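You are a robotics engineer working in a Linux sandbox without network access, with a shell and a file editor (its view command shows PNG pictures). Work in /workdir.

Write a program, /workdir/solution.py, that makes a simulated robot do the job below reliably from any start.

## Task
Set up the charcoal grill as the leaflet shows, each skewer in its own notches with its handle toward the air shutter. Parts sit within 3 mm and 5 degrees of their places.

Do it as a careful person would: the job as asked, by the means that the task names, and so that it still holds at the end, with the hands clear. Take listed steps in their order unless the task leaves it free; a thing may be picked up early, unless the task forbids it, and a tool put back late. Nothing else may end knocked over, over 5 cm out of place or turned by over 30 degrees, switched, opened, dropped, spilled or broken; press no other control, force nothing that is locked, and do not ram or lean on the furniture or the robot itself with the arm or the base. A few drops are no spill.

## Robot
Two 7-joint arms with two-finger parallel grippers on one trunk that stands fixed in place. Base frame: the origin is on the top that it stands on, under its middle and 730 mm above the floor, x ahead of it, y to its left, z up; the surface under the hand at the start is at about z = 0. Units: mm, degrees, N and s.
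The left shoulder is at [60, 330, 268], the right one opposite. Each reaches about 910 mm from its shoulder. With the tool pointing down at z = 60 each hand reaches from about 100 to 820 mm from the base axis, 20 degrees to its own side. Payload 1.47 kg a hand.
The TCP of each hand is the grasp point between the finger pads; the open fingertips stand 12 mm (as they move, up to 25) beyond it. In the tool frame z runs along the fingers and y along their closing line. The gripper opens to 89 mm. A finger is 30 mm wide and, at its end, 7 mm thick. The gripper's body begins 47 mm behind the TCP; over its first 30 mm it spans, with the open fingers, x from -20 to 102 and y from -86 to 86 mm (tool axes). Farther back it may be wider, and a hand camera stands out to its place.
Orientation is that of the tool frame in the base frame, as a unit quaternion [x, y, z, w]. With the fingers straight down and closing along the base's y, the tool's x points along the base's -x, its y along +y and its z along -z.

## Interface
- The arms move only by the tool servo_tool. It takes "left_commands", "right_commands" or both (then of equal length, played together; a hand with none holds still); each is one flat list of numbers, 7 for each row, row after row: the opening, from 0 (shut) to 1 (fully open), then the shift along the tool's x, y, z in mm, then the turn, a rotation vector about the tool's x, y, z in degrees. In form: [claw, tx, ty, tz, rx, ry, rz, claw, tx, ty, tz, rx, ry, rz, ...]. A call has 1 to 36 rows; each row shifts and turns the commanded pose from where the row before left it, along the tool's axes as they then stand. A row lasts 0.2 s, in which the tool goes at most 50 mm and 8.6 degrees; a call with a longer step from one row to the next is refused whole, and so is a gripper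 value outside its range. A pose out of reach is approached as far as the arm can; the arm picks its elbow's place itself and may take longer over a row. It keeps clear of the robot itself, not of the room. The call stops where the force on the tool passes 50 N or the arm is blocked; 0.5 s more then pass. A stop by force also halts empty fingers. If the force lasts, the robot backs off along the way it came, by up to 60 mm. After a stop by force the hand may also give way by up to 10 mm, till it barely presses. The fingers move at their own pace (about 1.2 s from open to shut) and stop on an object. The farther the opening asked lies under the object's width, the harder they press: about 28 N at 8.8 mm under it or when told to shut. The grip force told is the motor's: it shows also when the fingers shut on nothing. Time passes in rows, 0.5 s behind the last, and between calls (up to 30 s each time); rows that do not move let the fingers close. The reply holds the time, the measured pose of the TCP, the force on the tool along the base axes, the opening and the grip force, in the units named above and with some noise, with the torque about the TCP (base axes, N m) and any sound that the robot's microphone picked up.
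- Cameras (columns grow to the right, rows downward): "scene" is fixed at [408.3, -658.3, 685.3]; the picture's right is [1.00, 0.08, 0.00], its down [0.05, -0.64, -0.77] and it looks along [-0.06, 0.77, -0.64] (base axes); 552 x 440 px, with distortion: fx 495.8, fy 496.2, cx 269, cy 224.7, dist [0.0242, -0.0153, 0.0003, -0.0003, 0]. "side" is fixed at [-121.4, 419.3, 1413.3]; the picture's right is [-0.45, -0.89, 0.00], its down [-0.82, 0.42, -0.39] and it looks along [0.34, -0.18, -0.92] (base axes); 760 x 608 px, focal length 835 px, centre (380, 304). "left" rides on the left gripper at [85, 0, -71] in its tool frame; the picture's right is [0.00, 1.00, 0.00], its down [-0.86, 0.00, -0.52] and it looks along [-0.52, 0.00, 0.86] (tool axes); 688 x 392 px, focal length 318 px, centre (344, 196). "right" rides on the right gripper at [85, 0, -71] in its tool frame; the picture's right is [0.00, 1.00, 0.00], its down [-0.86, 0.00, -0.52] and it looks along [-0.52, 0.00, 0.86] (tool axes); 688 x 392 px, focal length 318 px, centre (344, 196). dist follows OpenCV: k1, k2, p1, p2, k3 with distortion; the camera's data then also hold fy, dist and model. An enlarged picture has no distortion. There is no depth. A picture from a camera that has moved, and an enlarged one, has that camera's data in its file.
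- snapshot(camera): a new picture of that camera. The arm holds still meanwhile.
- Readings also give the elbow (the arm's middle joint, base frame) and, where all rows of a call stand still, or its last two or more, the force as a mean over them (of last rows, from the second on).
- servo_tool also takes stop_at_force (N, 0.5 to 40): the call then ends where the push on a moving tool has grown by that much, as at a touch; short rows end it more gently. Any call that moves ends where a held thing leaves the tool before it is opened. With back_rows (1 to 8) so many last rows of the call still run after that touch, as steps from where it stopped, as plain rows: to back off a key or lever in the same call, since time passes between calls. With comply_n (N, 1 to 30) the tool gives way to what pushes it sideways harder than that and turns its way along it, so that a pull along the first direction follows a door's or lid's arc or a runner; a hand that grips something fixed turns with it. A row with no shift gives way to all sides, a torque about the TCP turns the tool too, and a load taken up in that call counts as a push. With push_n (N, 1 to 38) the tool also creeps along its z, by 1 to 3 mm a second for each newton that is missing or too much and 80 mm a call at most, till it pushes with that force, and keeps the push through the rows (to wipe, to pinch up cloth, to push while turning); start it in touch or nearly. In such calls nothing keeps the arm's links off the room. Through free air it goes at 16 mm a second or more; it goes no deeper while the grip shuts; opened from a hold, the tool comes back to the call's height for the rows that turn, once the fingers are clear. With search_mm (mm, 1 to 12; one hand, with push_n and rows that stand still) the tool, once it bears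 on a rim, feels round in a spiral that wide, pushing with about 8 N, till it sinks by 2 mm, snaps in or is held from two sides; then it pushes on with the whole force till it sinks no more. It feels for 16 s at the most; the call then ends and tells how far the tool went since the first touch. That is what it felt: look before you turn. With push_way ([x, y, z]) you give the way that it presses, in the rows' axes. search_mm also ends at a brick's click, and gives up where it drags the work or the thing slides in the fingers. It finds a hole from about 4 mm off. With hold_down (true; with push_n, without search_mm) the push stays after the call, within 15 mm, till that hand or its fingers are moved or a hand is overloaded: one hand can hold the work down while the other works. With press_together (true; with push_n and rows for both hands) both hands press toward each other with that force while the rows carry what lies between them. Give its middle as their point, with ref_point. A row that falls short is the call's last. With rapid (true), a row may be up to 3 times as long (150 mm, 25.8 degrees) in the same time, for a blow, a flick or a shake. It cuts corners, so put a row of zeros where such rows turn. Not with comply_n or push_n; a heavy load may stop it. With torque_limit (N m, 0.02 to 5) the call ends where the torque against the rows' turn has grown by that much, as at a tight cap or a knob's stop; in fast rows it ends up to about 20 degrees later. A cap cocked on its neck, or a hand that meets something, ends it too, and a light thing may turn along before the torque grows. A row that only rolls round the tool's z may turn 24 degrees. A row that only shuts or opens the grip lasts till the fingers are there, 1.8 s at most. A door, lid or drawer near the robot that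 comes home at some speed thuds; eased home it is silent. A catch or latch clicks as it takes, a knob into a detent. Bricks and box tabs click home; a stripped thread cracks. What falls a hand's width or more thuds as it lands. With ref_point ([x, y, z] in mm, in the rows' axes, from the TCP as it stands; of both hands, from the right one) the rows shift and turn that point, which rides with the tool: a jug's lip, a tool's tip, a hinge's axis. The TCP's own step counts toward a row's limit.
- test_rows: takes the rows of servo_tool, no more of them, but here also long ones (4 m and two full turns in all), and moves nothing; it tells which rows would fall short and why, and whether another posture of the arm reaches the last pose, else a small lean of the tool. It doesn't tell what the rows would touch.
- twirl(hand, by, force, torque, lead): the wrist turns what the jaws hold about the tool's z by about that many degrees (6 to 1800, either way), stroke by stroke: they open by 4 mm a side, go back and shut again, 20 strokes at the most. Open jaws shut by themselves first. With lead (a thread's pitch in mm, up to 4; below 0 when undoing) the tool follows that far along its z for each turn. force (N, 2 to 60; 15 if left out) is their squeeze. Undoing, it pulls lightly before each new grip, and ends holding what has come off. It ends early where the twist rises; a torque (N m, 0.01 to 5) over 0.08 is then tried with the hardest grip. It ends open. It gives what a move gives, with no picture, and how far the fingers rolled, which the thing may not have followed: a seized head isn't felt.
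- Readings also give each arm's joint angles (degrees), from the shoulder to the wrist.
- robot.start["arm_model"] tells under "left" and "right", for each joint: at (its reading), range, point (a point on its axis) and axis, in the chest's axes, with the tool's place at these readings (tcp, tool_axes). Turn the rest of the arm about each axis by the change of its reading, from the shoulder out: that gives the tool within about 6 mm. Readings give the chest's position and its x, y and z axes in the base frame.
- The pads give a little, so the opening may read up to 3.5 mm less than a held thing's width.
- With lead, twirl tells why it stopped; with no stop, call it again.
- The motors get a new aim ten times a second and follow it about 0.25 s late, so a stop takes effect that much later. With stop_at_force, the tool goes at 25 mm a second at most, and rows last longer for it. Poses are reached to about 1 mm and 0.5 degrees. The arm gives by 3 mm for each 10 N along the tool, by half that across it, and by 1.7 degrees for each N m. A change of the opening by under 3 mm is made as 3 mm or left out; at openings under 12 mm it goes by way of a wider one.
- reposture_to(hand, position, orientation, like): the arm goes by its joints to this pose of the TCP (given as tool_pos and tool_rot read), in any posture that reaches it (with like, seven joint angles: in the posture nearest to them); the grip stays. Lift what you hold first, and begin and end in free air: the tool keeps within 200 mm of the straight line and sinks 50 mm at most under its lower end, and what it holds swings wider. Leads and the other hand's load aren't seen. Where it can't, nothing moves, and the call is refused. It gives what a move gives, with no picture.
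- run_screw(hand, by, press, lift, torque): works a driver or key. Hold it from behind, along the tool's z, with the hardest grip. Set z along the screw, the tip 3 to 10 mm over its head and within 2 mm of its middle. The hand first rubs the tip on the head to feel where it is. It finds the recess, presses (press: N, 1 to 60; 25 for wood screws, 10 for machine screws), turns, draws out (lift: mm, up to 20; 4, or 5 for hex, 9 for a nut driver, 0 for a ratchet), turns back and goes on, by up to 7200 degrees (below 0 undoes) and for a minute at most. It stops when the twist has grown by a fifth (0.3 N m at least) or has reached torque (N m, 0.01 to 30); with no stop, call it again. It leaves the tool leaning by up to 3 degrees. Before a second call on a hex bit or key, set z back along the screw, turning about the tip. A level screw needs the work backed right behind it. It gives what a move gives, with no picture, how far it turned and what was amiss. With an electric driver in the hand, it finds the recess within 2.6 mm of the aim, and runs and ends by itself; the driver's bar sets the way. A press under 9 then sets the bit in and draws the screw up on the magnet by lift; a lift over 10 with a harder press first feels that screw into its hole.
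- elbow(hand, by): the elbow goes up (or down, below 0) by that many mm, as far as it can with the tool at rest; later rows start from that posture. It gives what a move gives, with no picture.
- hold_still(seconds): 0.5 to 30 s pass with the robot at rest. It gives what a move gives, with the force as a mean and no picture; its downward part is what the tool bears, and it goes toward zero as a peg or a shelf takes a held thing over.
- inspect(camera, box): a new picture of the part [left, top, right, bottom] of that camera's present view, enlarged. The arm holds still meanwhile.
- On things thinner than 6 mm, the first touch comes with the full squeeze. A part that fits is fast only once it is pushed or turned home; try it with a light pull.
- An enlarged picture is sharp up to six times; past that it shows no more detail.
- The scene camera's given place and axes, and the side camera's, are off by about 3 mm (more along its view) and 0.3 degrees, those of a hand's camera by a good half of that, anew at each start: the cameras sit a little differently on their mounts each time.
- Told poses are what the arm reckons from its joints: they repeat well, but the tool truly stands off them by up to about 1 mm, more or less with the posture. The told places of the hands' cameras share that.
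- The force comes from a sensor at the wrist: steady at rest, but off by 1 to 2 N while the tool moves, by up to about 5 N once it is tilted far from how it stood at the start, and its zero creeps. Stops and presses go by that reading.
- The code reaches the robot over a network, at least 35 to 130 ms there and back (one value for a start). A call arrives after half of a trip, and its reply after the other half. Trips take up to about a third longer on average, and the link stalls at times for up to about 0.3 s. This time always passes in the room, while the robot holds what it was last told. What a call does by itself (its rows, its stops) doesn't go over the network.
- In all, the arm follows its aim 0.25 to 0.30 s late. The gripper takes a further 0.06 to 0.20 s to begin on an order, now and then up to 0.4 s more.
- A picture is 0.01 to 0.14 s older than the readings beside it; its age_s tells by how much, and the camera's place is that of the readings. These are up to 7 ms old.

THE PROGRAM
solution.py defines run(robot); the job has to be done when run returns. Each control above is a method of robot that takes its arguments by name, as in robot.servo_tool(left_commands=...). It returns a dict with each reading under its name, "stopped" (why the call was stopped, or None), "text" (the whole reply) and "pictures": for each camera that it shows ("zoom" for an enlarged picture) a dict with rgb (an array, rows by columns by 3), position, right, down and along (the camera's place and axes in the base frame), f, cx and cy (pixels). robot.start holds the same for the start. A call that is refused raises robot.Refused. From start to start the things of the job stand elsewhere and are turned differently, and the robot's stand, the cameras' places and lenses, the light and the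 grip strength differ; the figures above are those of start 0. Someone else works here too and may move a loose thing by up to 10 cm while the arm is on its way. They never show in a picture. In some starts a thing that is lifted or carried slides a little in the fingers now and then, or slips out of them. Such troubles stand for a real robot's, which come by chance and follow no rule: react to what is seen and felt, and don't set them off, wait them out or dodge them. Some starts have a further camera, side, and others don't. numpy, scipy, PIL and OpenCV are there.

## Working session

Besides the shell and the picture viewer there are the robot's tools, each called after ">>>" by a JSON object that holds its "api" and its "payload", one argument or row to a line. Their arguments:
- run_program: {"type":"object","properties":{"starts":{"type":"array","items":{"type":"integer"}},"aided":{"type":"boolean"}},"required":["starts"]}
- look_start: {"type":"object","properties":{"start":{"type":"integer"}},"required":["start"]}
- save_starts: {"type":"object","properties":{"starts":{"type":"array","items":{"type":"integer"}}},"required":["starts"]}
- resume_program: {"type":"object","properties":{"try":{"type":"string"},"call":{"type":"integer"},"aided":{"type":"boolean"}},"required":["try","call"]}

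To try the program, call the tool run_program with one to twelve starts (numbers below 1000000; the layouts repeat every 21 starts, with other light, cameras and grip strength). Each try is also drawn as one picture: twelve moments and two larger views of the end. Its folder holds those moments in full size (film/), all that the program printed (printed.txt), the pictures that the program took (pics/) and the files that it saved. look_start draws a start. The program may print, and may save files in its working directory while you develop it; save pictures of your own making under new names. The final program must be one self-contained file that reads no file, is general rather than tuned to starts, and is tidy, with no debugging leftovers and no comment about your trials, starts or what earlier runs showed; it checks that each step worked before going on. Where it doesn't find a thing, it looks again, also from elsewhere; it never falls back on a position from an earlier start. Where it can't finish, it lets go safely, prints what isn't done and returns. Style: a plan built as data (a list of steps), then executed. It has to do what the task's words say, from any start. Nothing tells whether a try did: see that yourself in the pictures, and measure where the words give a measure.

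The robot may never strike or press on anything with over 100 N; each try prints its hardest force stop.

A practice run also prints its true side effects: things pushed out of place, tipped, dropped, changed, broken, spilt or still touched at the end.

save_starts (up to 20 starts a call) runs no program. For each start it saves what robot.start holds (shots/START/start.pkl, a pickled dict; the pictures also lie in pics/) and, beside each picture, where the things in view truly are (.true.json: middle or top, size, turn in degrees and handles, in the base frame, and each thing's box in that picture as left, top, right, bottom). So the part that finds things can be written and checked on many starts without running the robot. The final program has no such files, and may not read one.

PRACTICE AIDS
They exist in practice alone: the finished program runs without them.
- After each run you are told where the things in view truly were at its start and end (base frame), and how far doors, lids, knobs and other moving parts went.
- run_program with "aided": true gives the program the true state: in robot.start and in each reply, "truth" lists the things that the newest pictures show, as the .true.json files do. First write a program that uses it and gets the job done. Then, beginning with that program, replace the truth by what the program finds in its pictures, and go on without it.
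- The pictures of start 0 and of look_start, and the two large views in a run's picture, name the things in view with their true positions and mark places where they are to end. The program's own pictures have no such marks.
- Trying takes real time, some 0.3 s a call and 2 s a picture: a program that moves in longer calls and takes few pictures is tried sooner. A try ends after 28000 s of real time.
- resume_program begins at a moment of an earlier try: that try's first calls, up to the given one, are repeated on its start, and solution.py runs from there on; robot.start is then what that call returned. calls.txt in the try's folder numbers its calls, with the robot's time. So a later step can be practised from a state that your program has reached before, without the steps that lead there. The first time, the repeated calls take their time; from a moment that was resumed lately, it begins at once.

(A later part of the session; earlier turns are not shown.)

```bash
cd /workdir && cat src/c_things.py src/f_body.py
```

```text
# ---------------------------------------------------------------- the things of the job

def front_panel(x0, x1, z0, z1):
    """The edges of a label or an opening on the grill's front wall."""
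    corners = np.array([(x0, -67.8, z0), (x1, -67.8, z0), (x1, -67.8, z1), (x0, -67.8, z1)])
    return np.vstack([edge(corners[i - 1], corners[i], (-Y, out)) for i, out in enumerate((-X, -Z, X, Z))])


def grill_shape():
    walls = mirrored(box(135, (49.4, 67.5), (14, 112.2), 1.5), 'y') + mirrored(box((116.8, 135), 52, (14, 112.2), 1.5), 'x')
    ledges = mirrored(box((102.7, 119), 52, (35, 66), 1.5), 'x')
    brackets = [b for x, y in (((108, 126), (51, 55.1)), ((108, 126), (62, 66.1)), ((126, 131.5), (51, 66.1)))
                for b in mirrored(box(x, y, (112.2, 122.6), 1), 'xy')]
    guides = mirrored(box((23.8, 37.1), (-76.2, -72.5), (14, 62), 1), 'x') + mirrored(box((32.8, 37.1), (-72.5, -67.5), (14, 62), 1), 'x')
    return Shape(('clay', walls + ledges + [box(119, 52, (14, 35))]), ('umber', [box(150, (-90, 82), (3, 14), 1.5)]),
                 ('steel', brackets + guides), ('iron', [], front_panel(-21, 21, 37.8, 59.2)),
                 ('white', [], front_panel(58, 118, 41.3, 92.3), front_panel(-118, -58, 41.3, 92.3)))


def grate_shape():
    slits = [edge(np.array([x + 2.6 * side, y0, 6]), np.array([x + 2.6 * side, y1, 6]), (Z, -side * X), spacing=15)
             for x in np.linspace(-106.8, 106.8, 20) for side in (1, -1) for y0, y1 in ((-40, -22), (-10, 10), (22, 40))
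             if abs(x) > 10]
    return Shape(('iron', [box(114.8, 47.4, (0, 6), 0.8), box(7, 8, (6, 32), 1)] + mirrored(box(109, (16, 20), (6, 11), 0.8), 'y')),
                 ('iron', [], *slits))


def rail_shape():
    notch = ((6.4, 24), (2.6, 20), (2.6, 16), (-2.6, 16), (-2.6, 20), (-6.4, 24))
    corners = [(-125, 0), (125, 0), (125, 24), *((at + x, z) for at in (65, 0, -65) for x, z in notch), (-125, 24)]
    teeth = mirrored(box((5, 60), 3, (16, 24), 0.4), 'x') + mirrored(box((70, 125), 3, (16, 24), 0.4), 'x')
    return Shape(('steel', teeth + [box(125, 3, (0, 16), 0.4)], prism(corners, (-3, 3), 0.4)))


def charcoal_shape():
    turns = np.radians(np.arange(22.5, 360, 45))
    return Shape(('coal', [box(13, 42, 13, 9)], prism(14.07 * np.c_[np.cos(turns), np.sin(turns)], (-42.2, 42.2), 3)),
                 bulk=[box(8, 40.5, 8)])


def skewer_shape(food, middles, radius, half_length, *between):
    pieces = [box(radius, (y - half_length, y + half_length), radius, min(radius, half_length) - 0.3) for y in middles]
    return Shape((food, pieces), ('bamboo', [box(1.7, (-100, 72), 1.7, 0.6)]), *between, bulk=[box(6, 40, 6)])


def leaflet_shape():
    """The leaflet's board; only its lower part is looked for."""
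    foot, rise = 210 * X, 180 * Y
    edges = edge(-foot, foot, (Z, -Y)), edge(foot, foot + rise, (Z, X)), edge(-foot, rise - foot, (Z, -X))
    return Shape(('white', [box(210, (0, 180), (-3, 0))], *edges), bulk=[box(209.5, (1, 300), (-58, -0.5))])


def slotted_shape(length, height, floor, lands):
    width = lands[-1][1]
    return Shape(('wood', [box(length, y, (floor, height), 0.8) for y in lands] + [box(length, width, (0, floor), 0.8)]),
                 bulk=[box(length - 1, width - 1, (-30, 1))])


@dataclass(eq=False)
class Grasp:
    tool: np.ndarray                # the tool's pose in the thing's frame
    width: float                    # of the thing between the fingers
    cost: float
    soft: bool = False              # it must be held lightly
    successors: tuple = ()          # the grasps by which the other hand has to take it over
    deep: bool = False              # the fingers feel their way down to the ground before they shut

    @property
    def opening(self):
        return min(self.width + 11, FULL_OPENING) if self.width else 0.0


def grasps(tips, closings, width, cost=0.0, rolls=(0,), tilts=(0, 15, -15, 30, -30), axis=0.0, **more):
    """Grasps from above with the fingertips at a point.

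    They are tilted about the closing line without reaching deeper, and rolled about a level axis at the given height."""
    return [Grasp(frame((*tips[:2], axis), np.cross(Z, closing), closing, -Z) @ pose(x=roll)
                  @ pose((axis - tips[2] - 14 * math.sin(math.radians(abs(tilt)))) * Z, y=tilt) @ pose(-fingertip(width) * Z),
                  width, cost + (tilt / 25) ** 2, **more)
            for closing in closings for roll in rolls for tilt in tilts]


def when_lying(rest, holds):
    """Grasps that were laid out over a thing lying as rest, in the thing's own frame."""
    return [replace(grasp, tool=inv(rest) @ grasp.tool) for grasp in holds]


def pinches(point, turn, thickness):
    """Grasps by the faces at a point of a flat thing's rim, which is on top once the thing is turned so far about y."""
    holds = grasps((0, 0, -12), [Y, -Y], thickness, ASIDE, tilts=(0, 25, -25)) + grasps((0, 0, -6), [Y, -Y], thickness, ASIDE + 6, tilts=(0,))
    return when_lying(pose(y=turn) @ inv(pose(point)), holds)


@dataclass(eq=False)
class Kind:
    shape: Shape
    rests: tuple = (AS_IS,)         # how it may lie on a flat surface
    twins: tuple = (AS_IS,)         # poses in which it looks and works the same
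    wobble: tuple = (0.1, 0.1)      # likely tilt about x and y of that surface, degrees
    levels: tuple = ()              # heights at which other things may lie on it
    grasps: tuple = ()
    spills: tuple = ()              # how else it may lie after a fall
    round: bool = False             # it looks the same however it has rolled about y
    play: float = 2.0               # how far it is likely to turn between the fingers, degrees

    @property
    def sides(self):
        return self.rests[:1] + self.spills

    @cached_property
    def leans(self):
        """How it may stand against something, steeply tilted from its flattest side."""
        leans, side = [], self.sides[-1]
        for axis, way in itertools.product((0,) if self.round else (0, 1), (1, -1)):
            length = np.ptp(apply(side, self.shape.points)[:, 1 - axis])
            for tilt in np.arange(38, 91 if self.round else 160, np.clip(1100 / length, 12, 20)):
                T = pose((0, 0, 0), *np.roll((way * tilt, 0), axis)) @ side
                if all(norm(T[2, :3] - (U @ twin)[2, :3]) > 0.15 for U in (*self.sides, *leans) for twin in self.twins):
                    leans.append(self.grounded(T))
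        return leans

    def tilt(self, T):
        """By how many degrees a pose is off lying on the nearest side."""
        return math.degrees(math.acos(min(max(T[2, :3] @ (side @ twin)[2, :3] for side in self.sides for twin in self.twins), 1)))

    def grounded(self, T):
        """The pose, turned as T, in which the thing touches the ground and has its middle over the origin."""
        return pose(-np.r_[apply(T, self.shape.middle)[:2], apply(T, self.shape.points)[:, 2].min()]) @ T

    @property
    def tall(self):
        return np.ptp(self.shape.points, axis=0).min() > 45

    @property
    def radius(self):
        return norm(self.shape.points, axis=1).max()


@dataclass(eq=False)
class Thing:
    name: str
    kind: Kind
    pose: np.ndarray                # where it was last seen
    seated: bool = False            # it has been put into the grill
    fallen: bool = False            # it may lie on any side, and on anything

    @property
    def middle(self):
        return apply(self.pose, self.kind.shape.middle)


def solids(things):
    """The things as obstacles and screens."""
    return [(thing.pose, thing.kind.shape.cores) for thing in things]


def skewer_kind(shape, holds):
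    return Kind(shape, tuple(pose((0, 0, 13), x=tilt) for tilt in (0, 10, -10)), wobble=(3, 0.01), grasps=holds, round=True)


def stick_grasps():
    """A firm skewer is held by its bare stick: best by the handle, with the camera over the food."""
    holds = grasps((0, -82, -6), [X], 3.4) + grasps((0, -92, -6), [X], 3.4, 2)
    for y in (-85, -66, 64):
        holds += grasps((0, y, -6), [X, -X], 3.4, ASIDE) + grasps((0, y, -4), [X, -X], 3.4, ASIDE + 2, (25, -25))
    return holds


def soft_grasps():
    """Soft meat is crushed wherever the skewer is pinched hard, so two balls are held with about 1 N."""
    return [g for y in (-15, 15) for z, cost, rolls in ((-7, 0, [0]), (-6, ASIDE, [12, -12]), (-3, ASIDE + 2, [22, -22]))
            for g in grasps((0, y, z), [X, -X], 25, cost, rolls, soft=True)]


def charcoal_grasps():
    """A stick is held round its middle. Beside a wall it is taken aslant or by its ends."""
    holds = grasps((0, 0, -5), [X, -X], 26) + grasps((0, 0, -3), [X, -X], 27, ASIDE, (15, -15, 25, -25, 38, -38))
    for x, (z, cost) in itertools.product((0, 6, -6), ((-5, 5), (2, 8))):
        holds += grasps((x, 0, z), [Y, -Y], 84, ASIDE + cost)
    return holds


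def shutter_kind():
    """The shutter is held by its side edges: best from behind and so high up that its foot can enter the guides.

    One that lies on its back is taken by its knob and passed to the other hand."""
    knob_down, knob_up = pose((0, 44, 1.4), x=72.8), pose((0, -46, 1.5), x=-90)
    behind = tuple(Grasp(frame(corner, -Y, -X, -Z) @ pose(y=lean) @ pose((15.5, 0, -fingertip(64))), 64, ((lean - 44) / 7) ** 2)
                   for lean, corner in ((42, (0, -3, 68)), (50, (0, -5.5, 66)), (58, (0, -9, 65))))
    holds = [*behind, *when_lying(knob_up, grasps((0, 35, 12), [X, -X], 14, tilts=(0,), successors=behind)),
             *when_lying(knob_up, grasps((0, 35, 10), [X, -X], 14, ASIDE) + grasps((0, 35.4, 10), [Y, -Y], 18, ASIDE))]
    for y, z, cost, rolls in ((-36, 10, 0, [0]), (-15, 5, 0, [0]), (5, 3.5, 0, [0]), (22, 3, 2, [0]), (-25, 11, 3, [10, -10])):
        holds += when_lying(knob_down, grasps((0, y, z), [X, -X], 64, ASIDE + cost, rolls, axis=21))
    for x, z, turn in ((24, 92, 0), (-24, 92, 0), (0, 0, 180), (-32, 40, 90), (32, 40, -90)):
        holds += pinches((x, 0, z), turn, 3)
    return Kind(Shape(('polished', [box(32, 1.5, (0, 92), 0.4)]), ('meat', [box(7, (-24, -1.5), (72.4, 90.4), 1.5)])),
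                (knob_down,), wobble=(1, 1), grasps=holds, spills=(knob_up,), play=0.5)


def rail_kind():
    """A rail is held by its faces. One that lies flat is taken by its edges and passed to the other hand."""
    flat = pose((0, -12, 3), x=-90)
    holds = [g for x in (0, 30, -30) for g in grasps((x, 0, 12), [Y, -Y], 6, abs(x) / 20)]
    for way in (1, -1):
        successors = tuple(grasps((-45 * way, 0, 10), [way * Y], 6, tilts=(0, -15)))
        holds += when_lying(flat, grasps((42 * way, 0, 3.5), [-way * Y], 24, tilts=(0,), successors=successors, deep=True))
    for x in (0, 30, -30, 85, -85):
        holds += when_lying(flat, grasps((x, 0, 3.5), [Y, -Y], 24, ASIDE + abs(x) / 10, tilts=(0,), deep=True))
    for x, (z, turn) in itertools.product((30, -30, 100, -100), ((24, 0), (0, 180))):
        holds += pinches((x, 0, z), turn, 6)
    return Kind(rail_shape(), twins=BOTH_WAYS, wobble=(0.5, 0.2), grasps=holds, spills=(flat,))


ASIDE = 20      # the cost of a grasp that serves only to lay a thing out in the open
BOTH_WAYS = (AS_IS, HALF_TURN)
GRILL = Kind(grill_shape())
LEAFLET = Kind(leaflet_shape(), (pose((0, 0, 5), x=60),))
HOLDER = Kind(slotted_shape(125, 17, 8, ((-45, -27.6), (-20.4, 20.4), (27.6, 45))), twins=BOTH_WAYS, levels=(8.5,))
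STAND = Kind(slotted_shape(40, 40, 10, ((-35, -2.3), (2.3, 35))), twins=BOTH_WAYS)
PLATE = Kind(Shape(('white', [box(105, 70, (0, 9), 2)]), bulk=[box(102, 67, (-30, 1))]), twins=BOTH_WAYS, levels=(8.5,))
SHUTTER = shutter_kind()
GRATE = Kind(grate_shape(), twins=BOTH_WAYS, wobble=(0.5, 0.3),
             grasps=grasps((0, 0, 13), [X, -X], 14) + grasps((0, 0, 15), [Y, -Y], 16, cost=0.5))
CHARCOAL = Kind(charcoal_shape(), (pose((0, 0, 13)),), BOTH_WAYS, (1, 0.01), grasps=charcoal_grasps(), round=True)
RAIL = rail_kind()
LEEK = ('leek', mirrored(box(11, (10.5, 24.5), 7, 6.5), 'y'), np.zeros((0, 13)))
CHICKEN = skewer_kind(skewer_shape('chicken', (-35.2, 0, 35.2), 13.1, 10.6, LEEK), stick_grasps())
PEPPER = skewer_kind(skewer_shape('pepper', (-33.8, -11.3, 11.3, 33.8), 13, 11.5), stick_grasps())
MEATBALL = skewer_kind(skewer_shape('meat', (-30.2, 0, 30.2), 12.3, 14.2), soft_grasps())


# ---------------------------------------------------------------- moving

# The arms travel above the low air, where a thing may have been moved to, and until the leaflet is found, above the far air.
LOW_AIR = (AS_IS, np.array([box((130, 900), 900, (0, 135))]))
FAR_AIR = (AS_IS, np.array([box((480, 900), 900, (0, 280))]))
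LIGHT = 0.7         # N; the least squeeze that holds anything


def surroundings(right, left, back):
    """The walls and the next table's things, for a table with its ends at these y and its far edge at this x."""
    return [(AS_IS, np.array([b])) for b in (box((back - 7, 1200), 2000, (0, 1500)), box(1000, (left + 225, 2000), (0, 1500)),
                                             box((20, 1000), (right - 250, -2000), (0, 370)))]


class Trouble(Exception):
    """A try at a step went wrong; the step can be tried again."""
    tries = 1       # how many tries it uses up


class Lost(Trouble):
    tries = 4


class Refusal(Trouble):
    """The robot did not take a call."""


class Hand:
    """One arm with its gripper and its camera."""

    def __init__(self, name, start):
        self.name, self.side = name, 1 if name == 'left' else -1
        self.arm = Arm(start['arm_model'][name], np.array(start['chest position']))
        self.mount, self.table_colour = CAMERA, None
        self.asked = FULL_OPENING
        self.load = self.grasp = None       # the thing held, and by which grasp
        self.grip = self.taken = None       # its pose in the tool frame now, and as it was taken
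        self.read(start)

    def read(self, reply):
        self.tool = frame(reply[self.name + '_tool_pos'], *Rotation.from_quat(reply[self.name + '_tool_rot']).as_matrix().T)
        self.joints = np.array(reply[self.name + '_joint angles'])
        self.opening, self.squeeze = reply[self.name + '_grip_width'], reply[self.name + '_grip_force']
        self.force, self.moment = np.array(reply[self.name + '_ft_force']), np.array(reply[self.name + '_moment'])
        if self.load:
            self.load.pose = self.tool @ self.grip

    def pinches(self, grasp, squeeze):
        return grasp.width / 2 < self.opening < grasp.width + 3 and squeeze > LIGHT


class Body:
    """Moves the two arms clear of each other, the room and the things."""

    def __init__(self, robot):
        self.robot = robot
        self.hands = [Hand(name, robot.start) for name in ('left', 'right')]
        self.things = []
        self.walls = surroundings(-410, 490, NEAREST_WALL)
        self.keep_off = [FAR_AIR, LOW_AIR]

    def other(self, hand):
        return next(other for other in self.hands if other is not hand)

    def holder(self, thing):
        return next((hand for hand in self.hands if hand.load is thing), None)

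    def send(self, control, **arguments):
        """Calls a control of the robot and takes in its readings. Returns why it was stopped, or None."""
        try:
            reply = getattr(self.robot, control)(**arguments)
        except self.robot.Refused as reason:
            raise Refusal(f'{control} was refused: {reason}') from reason
        for hand in self.hands:
            hand.read(reply)
        trace(self, control, arguments, reply)  #D
        return reply['stopped']

    def call(self, control, **arguments):
        """As send, and makes sure that no load has been lost."""
        stopped = self.send(control, **arguments)
        for hand in self.hands:
            doubtful = hand.load and (not hand.pinches(hand.grasp, hand.squeeze) or 'left the tool' in (stopped or ''))
            if doubtful and not hand.pinches(hand.grasp, 2.6 * self.mean_squeeze(hand)):
                thing, hand.load = hand.load, None
                thing.pose, thing.fallen = pose(thing.middle * [1, 1, 0]) @ thing.kind.rests[0], True
                raise Trouble(f'the {thing.name} slipped out of the fingers')
        return stopped

    def mean_squeeze(self, hand):
        readings = []
        while len(readings) < 2 or len(readings) < 5 and max(readings) < 5:
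            self.send('hold_still', seconds=0.5)
            readings.append(hand.squeeze)
        note('squeeze', readings, hand.opening)  #D
        return np.mean(readings)

    def gaps(self, hand, joints, opening, other_joints=None, ignoring=(), avoiding=()):
        """For each posture, how far the gripper with its load and the arm are from the things, and both from the other arm."""
        other = self.other(hand)
        obstacles = [TABLE, TRUNK, other.arm.column, *self.walls, *avoiding,
                     *solids(thing for thing in self.things if thing is not hand.load and thing not in ignoring)]
        points, radii = hand_points(round(opening))
        if hand.load and hand.load not in ignoring:
            carried = apply(hand.grip, hand.load.kind.shape.points)
            points, radii = np.vstack([points, carried]), np.r_[radii, np.zeros(len(carried))]
        tools, balls, sizes = hand.arm.link_spheres(joints)
        other_tool, other_balls, _ = other.arm.link_spheres(other.joints if other_joints is None else other_joints)
        obstacles.append((other_tool[0], GRIPPER))
        points = apply(tools, points)
        return np.array([clearance(obstacles + [hand.arm.column], points, radii), clearance(obstacles, balls, sizes),
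                         np.minimum(ball_gaps(points[:, ::5], 10, other_balls[0], sizes), ball_gaps(balls, sizes, other_balls[0], sizes))])

    def room(self, hand, joints):
        """For each posture on a journey, the least distance from everything."""
        return self.gaps(hand, joints, hand.opening, avoiding=self.keep_off).min(0)

    def route(self, hand, goal):
        """The postures of the shortest free way that is found to the goal posture, or None."""
        @lru_cache(None)
        def free(a, b):
            steps = np.linspace(a, b, int(np.abs(np.subtract(b, a)).max() / 3) + 2)
            gaps = self.room(hand, steps)
            ramp = np.arange(len(steps)) * 2
            return (gaps >= np.minimum(np.minimum(gaps[0] + ramp, gaps[-1] + ramp[::-1]) - 2.5, 18)).all()

        def higher(joints):
            tool = hand.arm.forward(joints)[0][0]
            postures, strains = hand.arm.solve([raised(tool, by) for by in (70, 150, 250)], joints)
            folded = [np.r_[joints[0], lean, 0, bend, 0, 180 - lean - bend, joints[6]] for lean, bend in FOLDED]
            return [tuple(q) for q in (joints, *postures[strains < np.inf], *folded)]

        if self.gaps(hand, goal, hand.opening).min() < -3:
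            return None
        if free(tuple(hand.joints), tuple(goal)):
            return [goal]
        starts, ends = higher(hand.joints), higher(goal)
        ways = [(starts[0], a, b, ends[0]) for a in starts for b in ends]
        ways += [(starts[0], tuple(np.add(a, b) / 2), ends[0]) for a, b in zip(starts[:0:-1], ends[:0:-1])]
        ways += [(starts[0], (*a[:6], b[6]), ends[0]) for a, b in ((starts[0], ends[0]), (ends[0], starts[0]))]
        for way in sorted(ways, key=lambda way: norm(np.diff(way, axis=0) * EFFORT, axis=1).sum()):
            if all(self.room(hand, q)[0] > 18 for q in way[1:-1] if q not in (way[0], way[-1])) and all(map(free, way, way[1:])):
                return [np.array(b) for a, b in zip(way, way[1:]) if a != b]
        return None

    def travel(self, hand, goal, joints=None):
        """Takes the tool to a pose by way of free air, in the given posture or the usual one.

        If it meets something, it goes back and keeps off that spot from then on."""
        if joints is None:
            joints, strain = (values[0] for values in hand.arm.solve(goal))
            if strain == np.inf:
                raise Trouble(f'the {hand.name} arm does not reach there')
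        way = self.route(hand, joints)
        if way is None:
            raise Trouble(f'the {hand.name} arm has no free way')
        stations = []
        for a, b in zip([hand.joints, *way], way):
            stations += list(np.linspace(a, b, int(np.abs((b - a) * EFFORT).max() / 60) + 2)[1:])
        for station in stations:
            before = hand.joints
            stopped = self.swing(hand, station, goal if station is stations[-1] else None)
            if stopped:
                if 'left the tool' not in stopped:
                    self.keep_off.append((hand.tool, GRIPPER))
                    self.swing(hand, before)
                raise Trouble(f'the {hand.name} arm was stopped on its way: {stopped}')

    def swing(self, hand, joints, tool=None):
        """Takes the arm to a posture near by, and the tool to just this pose. Returns why it was stopped, or None."""
        T = hand.arm.forward(joints)[0][0] if tool is None else tool
        try:
            return self.call('reposture_to', hand=hand.name, position=T[:3, 3].tolist(), like=joints.tolist(),
                             orientation=Rotation.from_matrix(T[:3, :3]).as_quat().tolist())
        except Refusal:
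            note('refused')  #D
            return self.follow(hand, [*hand.arm.forward(np.linspace(hand.joints, joints, 8)[1:-1])[0], T])

    def follow(self, hand, poses, step=20.0, **options):
        """Moves the tool along straight lines through the poses, step mm a row. Returns why it was stopped, or None."""
        rows = []
        before = hand.tool  #D
        for A, B in zip([hand.tool, *poses], poses):
            whole = offset(A, B)
            count = max(1, math.ceil(max(norm(whole[:3]) / step, norm(whole[3:]) / 6)))
            between = [A @ nudge(whole * i / count) for i in range(count + 1)]
            rows += [[hand.asked / FULL_OPENING, *offset(a, b)] for a, b in zip(between, between[1:])]
        for first in range(0, len(rows), 36):
            stopped = self.call('servo_tool', **{hand.name + '_commands': np.ravel(rows[first:first + 36]).tolist()}, **options)
            landed(hand, before, poses[-1], stopped, options)  #D
            if stopped:
                return stopped
        return None

    def move(self, hand, goal, step=20.0, **options):
        """Moves the tool straight through what should be free air."""
        stopped = self.follow(hand, [goal], step, **options)
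        if stopped:
            raise Trouble(f'the {hand.name} arm was stopped: {stopped}')
        error = offset(hand.tool, goal)
        if norm(error[:3]) > 4 or norm(error[3:]) > 3:
            raise Trouble(f'the {hand.name} arm falls short')

    def adjust(self, hand, goal):
        """Takes out what is left of the arm's own error."""
        for _ in range(4):
            error = offset(hand.tool, goal)
            if norm(error[:3]) > 0.7 or norm(error[3:]) > 0.3:
                self.move(hand, goal)

    def press(self, hand, goal, step):
        """Moves the tool level to a goal while it presses lightly down."""
        self.follow(hand, [goal], step, push_n=3, push_way=(-hand.tool[2, :3]).tolist())

    def feel_down(self, hand):
        """Presses the load lightly down and feels round until it sinks in."""
        self.call('servo_tool', **{hand.name + '_commands': [hand.asked / FULL_OPENING, 0, 0, 0, 0, 0, 0] * 3},
                  push_n=4, search_mm=3, push_way=(-hand.tool[2, :3]).tolist())

    def set_fingers(self, hand, opening):
        hand.asked = opening
        self.call('servo_tool', **{hand.name + '_commands': [opening / FULL_OPENING, 0, 0, 0, 0, 0, 0]})

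    def parking(self, hand):
        """The posture in which an arm is out of the other one's way and sight."""
        postures = np.array([(hand.arm.sense * hand.side * turn, lean, 0, bend, 0, 180 - lean - bend, hand.joints[6])
                             for turn, lean, bend in PARKED])
        room = clearance(self.walls, apply(hand.arm.forward(postures)[0], hand_points(FULL_OPENING)[0]))
        return postures[np.argmax(np.minimum(room, 30))]

    def park(self, hand):
        joints = self.parking(hand)
        if np.abs(joints - hand.joints).max() > 10:
            self.travel(hand, hand.arm.forward(joints)[0][0], joints)

    def reach(self, hand, goals, costs):
        """Takes the tool to the one of the goals that costs least, with the way there. Tells whether it could."""
        joints, strains = hand.arm.solve(goals)
        totals = costs + strains + norm((joints - hand.joints) * EFFORT, axis=1) / 80
        for i in np.argsort(totals)[:25]:
            if totals[i] < np.inf and self.room(hand, joints[i])[0] > 18 and self.route(hand, joints[i]):
                self.travel(hand, goals[i], joints[i])
                return True
        return False
```

```bash
cd /workdir && cat src/g_scene.py src/d_vision.py; ls; ls -d runs/* tries/* 2>/dev/null | tail -5
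```

```text
# ---------------------------------------------------------------- keeping track of the things

STATIONS = ((420, -60, 180), (420, 240, 180), (400, 530, 180), (240, 560, 0), (250, 130, 0))    # x, y to the own side, heading


class Eyes:
    """Finds the things with the hand cameras and keeps their poses up to date."""

    def __init__(self, body):
        self.body, self.things = body, body.things
        self.low = self.high = None     # the corners of the table
        self.random = np.random.default_rng(0)

    def others(self, thing):
        return [other for other in self.things if other.pose is not thing.pose]

    def picture(self, hand):
        self.body.call('hold_still', seconds=0.7)
        picture = Picture(self.body.robot.snapshot(camera=hand.name)['pictures'][hand.name], hand.tool, hand.opening, hand.mount)
        if hand.table_colour is not None:
            picture.balance(hand.table_colour)
        keep(self, hand, picture)  #D
        return picture

    def overview(self, hand):
        """Pictures of the hand's side of the table from high above. The first ones also calibrate its camera."""
        self.body.park(self.body.other(hand))
        pictures = []
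        for x, y, toward in STATIONS:
            spot = np.array([x, y * hand.side, 0.0])
            goals = [view(spot + z * Z + out * X, spot, toward + turn) for z in (520, 470) for out in (0, 70) for turn in (0, 30, -30)]
            if self.body.reach(hand, goals, np.arange(len(goals)) / 2):
                pictures.append(self.picture(hand))
        if hand.table_colour is None:
            hand.table_colour = table_colour(pictures)
            for picture in pictures:
                picture.balance(hand.table_colour)
            hand.mount = camera_mount(pictures)
            for picture in pictures:
                picture.mount = hand.mount
        return pictures

    def measure_table(self, pictures):
        """Finds the table's edges, and with them the walls. The far edge is looked for on the right, clear of the leaflet."""
        right, left = table_ends(pictures)
        spot = np.array([NEAREST_WALL, right + 330, 0])
        for distance in (500, 560, 470):
            pictures = self.look(self.nearest_hand(spot), spot, distance)
            if back := pictures and table_back(pictures, spot[1]):
                break
        note('table', right, left, back)  #D
        back = back or NEAREST_WALL
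        self.low, self.high = np.array([20, right + 10]), np.array([back - 60, left - 10])
        self.body.walls = surroundings(right, left, back)

    def on_table(self, point):
        """Whether a point is over the table and well clear of its ends."""
        return self.low[0] < point[0] and self.low[1] + 40 < point[1] < self.high[1] - 40

    def survey(self, wanted):
        """Finds all the things, given as (name, kind, the kind of thing that it may lie on)."""
        pictures = [picture for hand in self.body.hands for picture in self.overview(hand)]
        self.measure_table(pictures)
        unsure = []
        for name, kind, support in wanted:
            found = find(kind, pictures, self.low, self.high, self.things, [thing for thing in self.things if thing.kind is support])
            sureness, T = found[0] if found else (0, pose((400, 0, -100)))
            self.things.append(Thing(name, kind, T))
            unsure += self.things[-1:] * (sureness < SURE)
            report(self.things[-1], sureness)  #D
        for thing in self.things:
            if thing in unsure:
                with suppress(Trouble):
                    self.locate(thing)
            if thing.kind is LEAFLET:
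                del self.body.keep_off[0]

    def look(self, hand, point, distance, besides=()):
        """Two pictures of a point, from directions unlike each other and those of the pictures besides."""
        self.body.park(self.body.other(hand))
        towards = np.repeat(range(0, 360, 30), 2)
        ways = np.array([(pose(z=toward) @ pose(y=-lean))[:3, 2] for toward, lean in zip(towards, itertools.cycle((15, 35)))])
        goals = [view(point + distance * way, point + 0.12 * distance * pose(z=toward)[:3, 0], toward) for way, toward in zip(ways, towards)]
        tall = [thing for thing in self.things if thing.kind.tall and norm(thing.middle - point) > 1]
        around, weights = point + 45 * np.array([X, -X, Y, -Y, 0 * Z]), (1, 1, 1, 1, 6)
        hidden = np.array([sum(hidden_by(boxes, apply(inv(T), around), apply(inv(T), point + distance * way)) @ weights
                               for T, boxes in solids(tall)) for way in ways], float)
        pictures = []
        for _ in range(2):
            alike = sum(np.maximum(ways @ unit(picture.pose[:3, 3] - point) - 0.75, 0) for picture in [*besides, *pictures])
            if self.body.reach(hand, goals, hidden + 40 * alike + self.random.uniform(0, 1.5, len(goals))):
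                pictures.append(self.picture(hand))
        return pictures

    def shift(self, thing, T):
        """Gives a thing its new pose; what lies in the grill goes with the grill."""
        for other in self.others(thing):
            if thing.kind is GRILL and other.seated:
                other.pose = T @ inv(thing.pose) @ other.pose
        thing.pose = T

    def check(self, thing, pictures, doubt=2.0):
        """Fits a thing about where it is thought to be. Returns its pose, the sureness and how much of it shows."""
        kind = thing.kind
        rest = min(kind.rests + kind.spills, key=lambda rest: norm(rest[2, :3] - thing.pose[2, :3]))
        tilts = wobble(kind, rest, thing.pose, self.others(thing) if thing.fallen and len(pictures) > 1 else ())
        spread = (doubt, doubt, doubt / 2 if kind.grasps else 0.6, *tilts, doubt / 2)
        return measure(kind.shape, thing.pose, pictures, spread, self.others(thing), thing.pose @ inv(rest) @ pose(rest[2, 3] * Z))

    def aligned(self, pictures, thing):
        """The pictures rid of the arm's small errors, so that each shows the thing just where it is thought to be."""
        pictures = [copy.copy(picture) for picture in pictures]
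        for picture in pictures:
            T, sureness, _ = measure(thing.kind.shape, thing.pose, [picture], (2, 2, 2, 0.4, 0.4, 0.4), self.others(thing), pose(thing.middle))
            if sureness > FAINT:
                picture.tool = thing.pose @ inv(T) @ picture.tool
        return pictures

    def sightings(self, thing, pictures, within):
        """Where the pictures may show a thing, up to so far from where it was, each pose after its sureness; the best first.

        A fallen thing is not readily believed to lie along the edges of others or to stand tilted, and never to lie in the wall."""
        kind, others, reach = thing.kind, self.others(thing), within + thing.kind.radius
        middle = thing.middle[:2]
        low, high = np.maximum(middle - reach, self.low), np.clip(self.high, middle + 60, middle + reach)
        if thing.fallen:
            pictures = [picture.without(others) for picture in pictures]
        options = [self.check(thing, pictures)[1::-1]] if pictures else [(0, thing.pose)]
        if pictures and (high - low > 20).all():
            options += find(kind, pictures, low, high, others, others if kind.grasps else (), thing.fallen)
        return ranked((sureness * np.interp(kind.tilt(T), (15, 45), (1, 0.6)) * (apply(T, kind.shape.middle)[0] < self.high[0] + 56), T)
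                      for sureness, T in options)

    def seek(self, thing, pictures, within, least):
        """How surely the pictures show a thing at best, and where. If that is sure enough, the thing is given this pose."""
        sureness, T = self.sightings(thing, pictures, within)[0]
        if sureness > least:
            self.shift(thing, T)
        report(replace(thing, pose=T), sureness)  #D
        return sureness, T

    def review(self, pictures):
        """Checks the things that the pictures show well, and finds again those that have been moved."""
        for thing in self.things:
            near = [picture for picture in pictures if picture.overlooks(thing.middle)]
            if near and not thing.seated and not self.body.holder(thing):
                T, sureness, share = self.check(thing, near)
                if share > 0.6 and sureness > SURE:
                    self.shift(thing, T)
                elif share > 0.6 and sureness < 1.3 * FAINT:
                    self.seek(thing, near, 110, max(SURE, 2 * sureness))

    def nearest_hand(self, point):
        free = [hand for hand in self.body.hands if not hand.load]
        return min(free, key=lambda hand: abs(norm(point[:2] - hand.arm.shoulder[:2]) - 380))

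    def locate(self, thing, enough=SURE):
        """Looks at a thing from near by. Until that is sure enough, it looks at the likely spots round about,
        all over the table, and along the wall behind it."""
        last, middle, glimpses, tried = thing.pose, thing.middle, [], []

        def shows():
            pictures = self.look(self.nearest_hand(thing.middle), thing.middle, 290)
            glimpses.append(self.seek(thing, pictures, 40, enough))
            if glimpses[-1][0] > enough:
                self.review(pictures)
            return glimpses[-1][0] > enough

        def shows_among(sightings, count):
            most = len(tried) + count
            for _, T in sightings:
                if len(tried) < most and all(norm(T[:3, 3] - point) > 50 for point in tried):
                    tried.append(T[:3, 3])
                    self.shift(thing, T)
                    if shows():
                        return True
            return False

        def shows_round(point):
            self.shift(thing, pose(point - middle) @ last)
            sightings = self.sightings(thing, self.look(self.nearest_hand(point), point, 400), 220)
            return shows_among([sighting for sighting in sightings if sighting[0] > FAINT], 2)

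        def shows_anywhere():
            pictures = [picture for hand in self.body.hands if not hand.load for picture in self.overview(hand)]
            self.review(pictures)
            return shows_among(self.sightings(thing, pictures, 2000), 3)

        if shows():
            return
        thing.fallen = bool(thing.kind.grasps)
        if shows_round(middle) or shows_anywhere() or shows_round(np.r_[self.high[0] + 15, middle[1:]]):
            return
        sureness, T = ranked(glimpses)[0]
        self.shift(thing, T if sureness > 1.3 * FAINT else last)
        if sureness <= 1.3 * FAINT:
            raise Lost(f'the {thing.name} is not to be seen')


# ---------------------------------------------------------------- pictures

class Picture:
    """A hand camera's picture, with the tool's pose and what of the gripper is in the way."""

    def __init__(self, shot, tool, opening, mount):
        rgb = shot['rgb'].astype(np.float32)
        self.tool, self.mount = tool, mount
        self.novelty = self.smoothness = np.ones(rgb.shape[:2], np.float32)     # in each pixel, how much an edge and coal count
        self.fingers = finger_boxes(opening) + [0, 0, 0, 2, 2, 2, 0]
        self.f, self.centre = shot['f'], np.array([shot['cx'], shot['cy']]) - 0.5
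        self.size = np.array(rgb.shape[1::-1])
        tone = cv2.GaussianBlur(np.sqrt(255 * rgb), (0, 0), 0.7)
        self.tone = 2 * tone - tone.mean(-1, keepdims=True)
        logs = np.log(cv2.GaussianBlur(rgb, (0, 0), 0.7) + 4)
        self.colour = np.dstack([logs.mean(-1), logs[..., 0] - logs[..., 1], logs[..., 1] - logs[..., 2]])

    def balance(self, table):
        """Makes the colours relative to the table's, whose brightness follows the camera's exposure."""
        self.colour -= table
        some = self.colour[::4, ::4].reshape(-1, 3)
        some = some[(np.abs(some) < [0.6, 0.035, 0.035]).all(1), 0]
        self.colour[..., 0] -= np.percentile(np.r_[some, np.zeros(500)], 60)

    @property
    def pose(self):
        return self.tool @ self.mount

    def pixels(self, points):
        """Where points of the base frame fall in the picture, and how far ahead of the camera they are."""
        local = apply(inv(self.pose), points)
        depth = np.maximum(local[..., 2], 1)
        return local[..., :2] / depth[..., None] * self.f + self.centre, depth

    def on_level(self, pixels, z):
        """The x and y at which the sight lines through the pixels reach a height."""
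        rays = np.c_[(pixels - self.centre) / self.f, np.ones(len(pixels))] @ self.pose[:3, :3].T
        return self.pose[:2, 3] + rays[:, :2] * (z - self.pose[2, 3]) / np.minimum(rays[:, 2:], -0.01)

    @cached_property
    def edge_pixels(self):
        """The pixels on edges, with the edges' directions and strengths."""
        dx, dy = (cv2.Sobel(self.tone, -1, *order) / 4 for order in ((1, 0), (0, 1)))
        xx, yy, xy = ((a * b).sum(-1) for a, b in ((dx, dx), (dy, dy), (dx, dy)))
        slope, turn = np.sqrt(xx + yy), np.arctan2(2 * xy, xx - yy) / 2
        pixels, normals = np.dstack(np.meshgrid(*map(np.arange, self.size))), np.dstack([np.cos(turn), np.sin(turn)])
        crest = (slope > 8) & (slope >= sample(slope, pixels + normals)) & (slope > sample(slope, pixels - normals))
        return pixels[crest], normals[crest][:, ::-1] * [1, -1], (slope[crest] - 5) / (slope[crest] + 15)

    def shows(self, points, kinds):
        """How well the points have the palette's colours."""
        pixels, depth = self.pixels(points)
        return likeness(sample(self.colour, pixels), kinds) * np.where((kinds == COAL) & (depth < 450), sample(self.smoothness, pixels), 1)

    def without(self, things):
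        """A copy in which the edges of the things count little.

        A fallen stick lies along the ribs of the grate, so it is told from that by being smooth instead."""
        rest, blank = copy.copy(self), np.ones(self.novelty.shape, np.uint8)
        for thing in things:
            if thing.kind is GRATE and thing.seated:
                fine, coarse = (cv2.GaussianBlur(self.colour[..., 0], (0, 0), width) for width in (0.8, 2.2))
                rest.smoothness = 1 / (1 + (cv2.erode(cv2.medianBlur(np.abs(fine - coarse), 5), None) / 0.04) ** 4)
            else:
                points, _, shows = thing.kind.shape.outline(apply(inv(thing.pose), self.pose[:3, 3]))
                points = apply(thing.pose, points[shows])
                columns, rows = np.rint(self.pixels(points[self.sees(points)])[0]).astype(int).T
                blank[rows, columns] = 0
        rest.novelty = np.clip(cv2.distanceTransform(blank, cv2.DIST_L2, 3) / 2 - 0.5, 0.3, 1)
        return rest

    def overlooks(self, point):
        """Whether a point is in the picture, near and seen steeply enough for judging what is there."""
        sight = self.pose[:3, 3] - point
        return self.sees(point[None])[0] and norm(sight) < 650 and sight[2] > 0.7 * norm(sight)

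    def sees(self, points, screens=()):
        """Which of the points are in the picture, hidden neither by the fingers nor by the screens (poses and boxes)."""
        pixels, depth = self.pixels(points)
        seen = (depth > 25) & (pixels > 3).all(1) & (pixels < self.size - 4).all(1)
        for T, boxes in [(self.tool, self.fingers), *screens]:
            back = inv(T)
            seen[seen] = ~hidden_by(boxes, apply(back, points[seen]), apply(back, self.pose[:3, 3]))
        return seen


def sample(image, pixels):
    pixels = pixels.astype(np.float32)
    return cv2.remap(image, pixels[..., 0], pixels[..., 1], cv2.INTER_LINEAR, borderMode=cv2.BORDER_REPLICATE)


class Traces:
    """What a picture shows across each visible edge sample of a shape, up to reach mm to either side."""

    def __init__(self, picture, shape, T, screens, reach, most=2000, across=None):
        eye = picture.pose[:3, 3]
        points, sides, shows = shape.outline(apply(inv(T), eye))
        points, sides, along = apply(T, points), sides @ T[:3, :3].T, shape.edges[:, 3:6] @ T[:3, :3].T
        shows &= np.abs((unit(points - eye) * along).sum(1)) < 0.97
        if across is not None:
            shows &= np.abs(along @ across) < 0.8
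        shows[shows] = picture.sees(points[shows], screens)
        self.index = np.flatnonzero(shows)[::1 + shows.sum() // most]
        self.points, self.sides = points[self.index], sides[self.index]
        self.slack = 0.05 * shape.edges[self.index, 12]         # rounded outlines are less exact
        if len(self.index) == 0:
            return
        pixels = picture.pixels(self.points)[0]
        tangents = unit(picture.pixels(self.points + 0.1 * along[self.index])[0] - pixels)
        normals = tangents[:, ::-1] * [1, -1]
        gain = ((picture.pixels(self.points + 0.1 * self.sides)[0] - pixels) * normals).sum(1) * 10
        normals *= np.sign(gain)[:, None]
        self.pixels, self.normals, self.step = pixels, normals, 0.5 / np.abs(gain)      # mm per half pixel
        self.half = int(reach / np.median(self.step)) + 4
        steps = np.arange(-self.half - 3, self.half + 4) / 2
        lines = pixels[:, None] + steps[:, None] * normals[:, None]
        back, middle, ahead = (sample(picture.tone, lines + shift * tangents[:, None]) for shift in (-1.5, 0, 1.5))
        tone, drift = (back + middle + ahead) / 3, (ahead - back) / 3
        slope, slant = norm(tone[:, 4:] - tone[:, :-4], axis=-1), norm(drift[:, 4:] + drift[:, 2:-2] + drift[:, :-4], axis=-1)
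        before, here, after = slope[:, :-2], slope[:, 1:-1], slope[:, 2:]
        inside = likeness(sample(picture.colour, lines[:, :-6]), shape.colours[self.index, None])
        square = np.sqrt(np.maximum(here ** 2 - 0.8 * slant[:, 1:-1] ** 2, 0))      # an edge that runs another way does not count
        strength = np.maximum(square - 3, 0) / (here + 10) * (0.3 + 0.7 * inside) * sample(picture.novelty, lines[:, 3:-3])
        self.peaks = np.where((here >= before) & (here > after), strength, 0)
        fine = (before - after) / (2 * np.minimum(before - 2 * here + after, -1e-6))
        self.offsets = (np.arange(-self.half, self.half + 1) + np.clip(fine, -0.5, 0.5)) * self.step[:, None]

    def rates(self, about):
        """How far each sample moves outward, in mm, for each mm and degree that the shape moves in the frame about."""
        sides = self.sides @ about[:3, :3]
        return np.c_[sides, np.radians(np.cross(apply(inv(about), self.points), sides))]

    def support(self, shifts, tolerance):
        """For each column of shifts (mm), the sum of the edge strengths found that near to the samples."""
        ramp = np.arange(self.peaks.shape[1]) * (self.step / (tolerance + 3 * self.step))[:, None]
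        field = np.maximum(np.maximum.accumulate(self.peaks + ramp, 1) - ramp,
                           np.maximum.accumulate((self.peaks - ramp)[:, ::-1], 1)[:, ::-1] + ramp)
        columns = np.clip(shifts / self.step[:, None] + (self.half + 0.5), 0, 2 * self.half).astype(int)
        return np.take_along_axis(field, columns, 1).sum(0)

    def nearest(self, tolerance):
        """For each sample, how far out the best edge near it lies, how strong that is, and its weight in a fit."""
        width = (tolerance + self.slack + 2 * self.step)[:, None]
        votes = self.peaks / (1 + (self.offsets / width) ** 2) ** 2
        rows, best = np.arange(len(votes)), votes.argmax(1)
        return self.offsets[rows, best], votes[rows, best], votes[rows, best] / (1 + (4 * self.step) ** 2)


def fit(shape, T, pictures, spread, screens=(), about=None):
    """Moves a shape from T onto its edges in the pictures. spread holds the likely error in the frame about.

    Returns the pose, the strength of its edges all round (0 to 1) and how many edge samples were in view."""
    about = pose(T[:3, 3]) if about is None else about
    spread, moved, random = np.array(spread, float), np.zeros(6), np.random.default_rng(0)
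    levers = np.median(norm(np.cross(apply(inv(about) @ T, shape.edges[:, :3])[:, None], np.eye(3)), axis=-1), 0)
    doubt = max(*spread[:3], *np.radians(spread[3:]) * levers)

    def placed():
        return about @ nudge(moved) @ inv(about) @ T

    def traces(reach, most):
        found = [Traces(p, shape, placed(), screens, reach, most) for p in pictures]
        return [t for t in found if len(t.index)]

    for scale in (1.0, 0.3) if doubt > 2.5 else (1.0,):
        found = traces(3 * doubt * scale, 60 + 400 // max(len(pictures), 1))
        count, best = sum(len(t.index) for t in found), np.zeros(6)
        for share in (scale, scale / 2, scale / 4) if count else ():
            tries = best + np.vstack([np.zeros(6), random.normal(size=(700, 6)) * spread * share])
            score = sum(t.support(t.rates(about) @ tries.T, doubt * share) for t in found) / count
            best = tries[np.argmax(score - 0.003 * (((moved + tries) / spread) ** 2).sum(1))]
        moved += best
    for tolerance in (1.0, 0.6, 0.4, 0.4):
        found = traces(2.0, 2000)
        if not found:
            return T, 0.0, 0
        rates = np.vstack([t.rates(about) for t in found])
        errors, votes, weights = np.hstack([t.nearest(tolerance) for t in found])
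        normal = rates.T @ (weights[:, None] * rates) + np.diag(spread ** -2)
        moved += np.linalg.solve(normal, rates.T @ (weights * errors) - moved / spread ** 2)
    sectors = shape.sectors[np.concatenate([t.index for t in found])]
    counts = np.bincount(sectors)
    strengths = np.bincount(sectors, votes) / np.maximum(counts, 1)
    return placed(), math.exp(np.average(np.log(strengths + 0.02), weights=counts / (counts + 8))), len(votes)


def slid(shape, T, pictures, screens, reach):
    """Slides a shape lengthwise, by up to reach mm, to where the edges across it fit best."""
    way = T[:3, np.ptp(shape.points, axis=0).argmax()]
    shifts = np.arange(-reach, reach + 0.1, 0.5)
    found = [Traces(p, shape, T, screens, reach, across=way) for p in pictures]
    score = sum(t.support(np.outer(t.sides @ way, shifts), 0.7) for t in found if len(t.index)) + 1e-3
    return pose(way * shifts[np.argmax(score * (1 - 0.1 * np.abs(shifts) / reach))]) @ T


def colour_match(shape, T, pictures, screens):
    """How well the shape's faces have their colours in the pictures (0 to 1), and the most of them that one shows.

    Those that look up count most, as the others lie in shade or mirror the table."""
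    points, weights = apply(T, shape.faces), 0.2 + shape.facing(apply(inv(T), T[:3, 3] + 2000 * Z))
    total, weight, most = 0, 0.2, 0
    for picture in pictures:
        facing = shape.facing(apply(inv(T), picture.pose[:3, 3]))
        seen = np.flatnonzero(facing)[picture.sees(points[facing], screens)]
        if len(seen):
            total += weights[seen] @ picture.shows(points[None, seen], shape.face_colours[seen])[0]
            weight += weights[seen].sum()
            most = max(most, len(seen) / facing.sum())
    return total / weight, most


dev
pics
runs
shots
solution.py
src
start0
v
runs/058_start154
runs/058_start155
runs/058_start156
runs/058_start158
runs/058_start159
```

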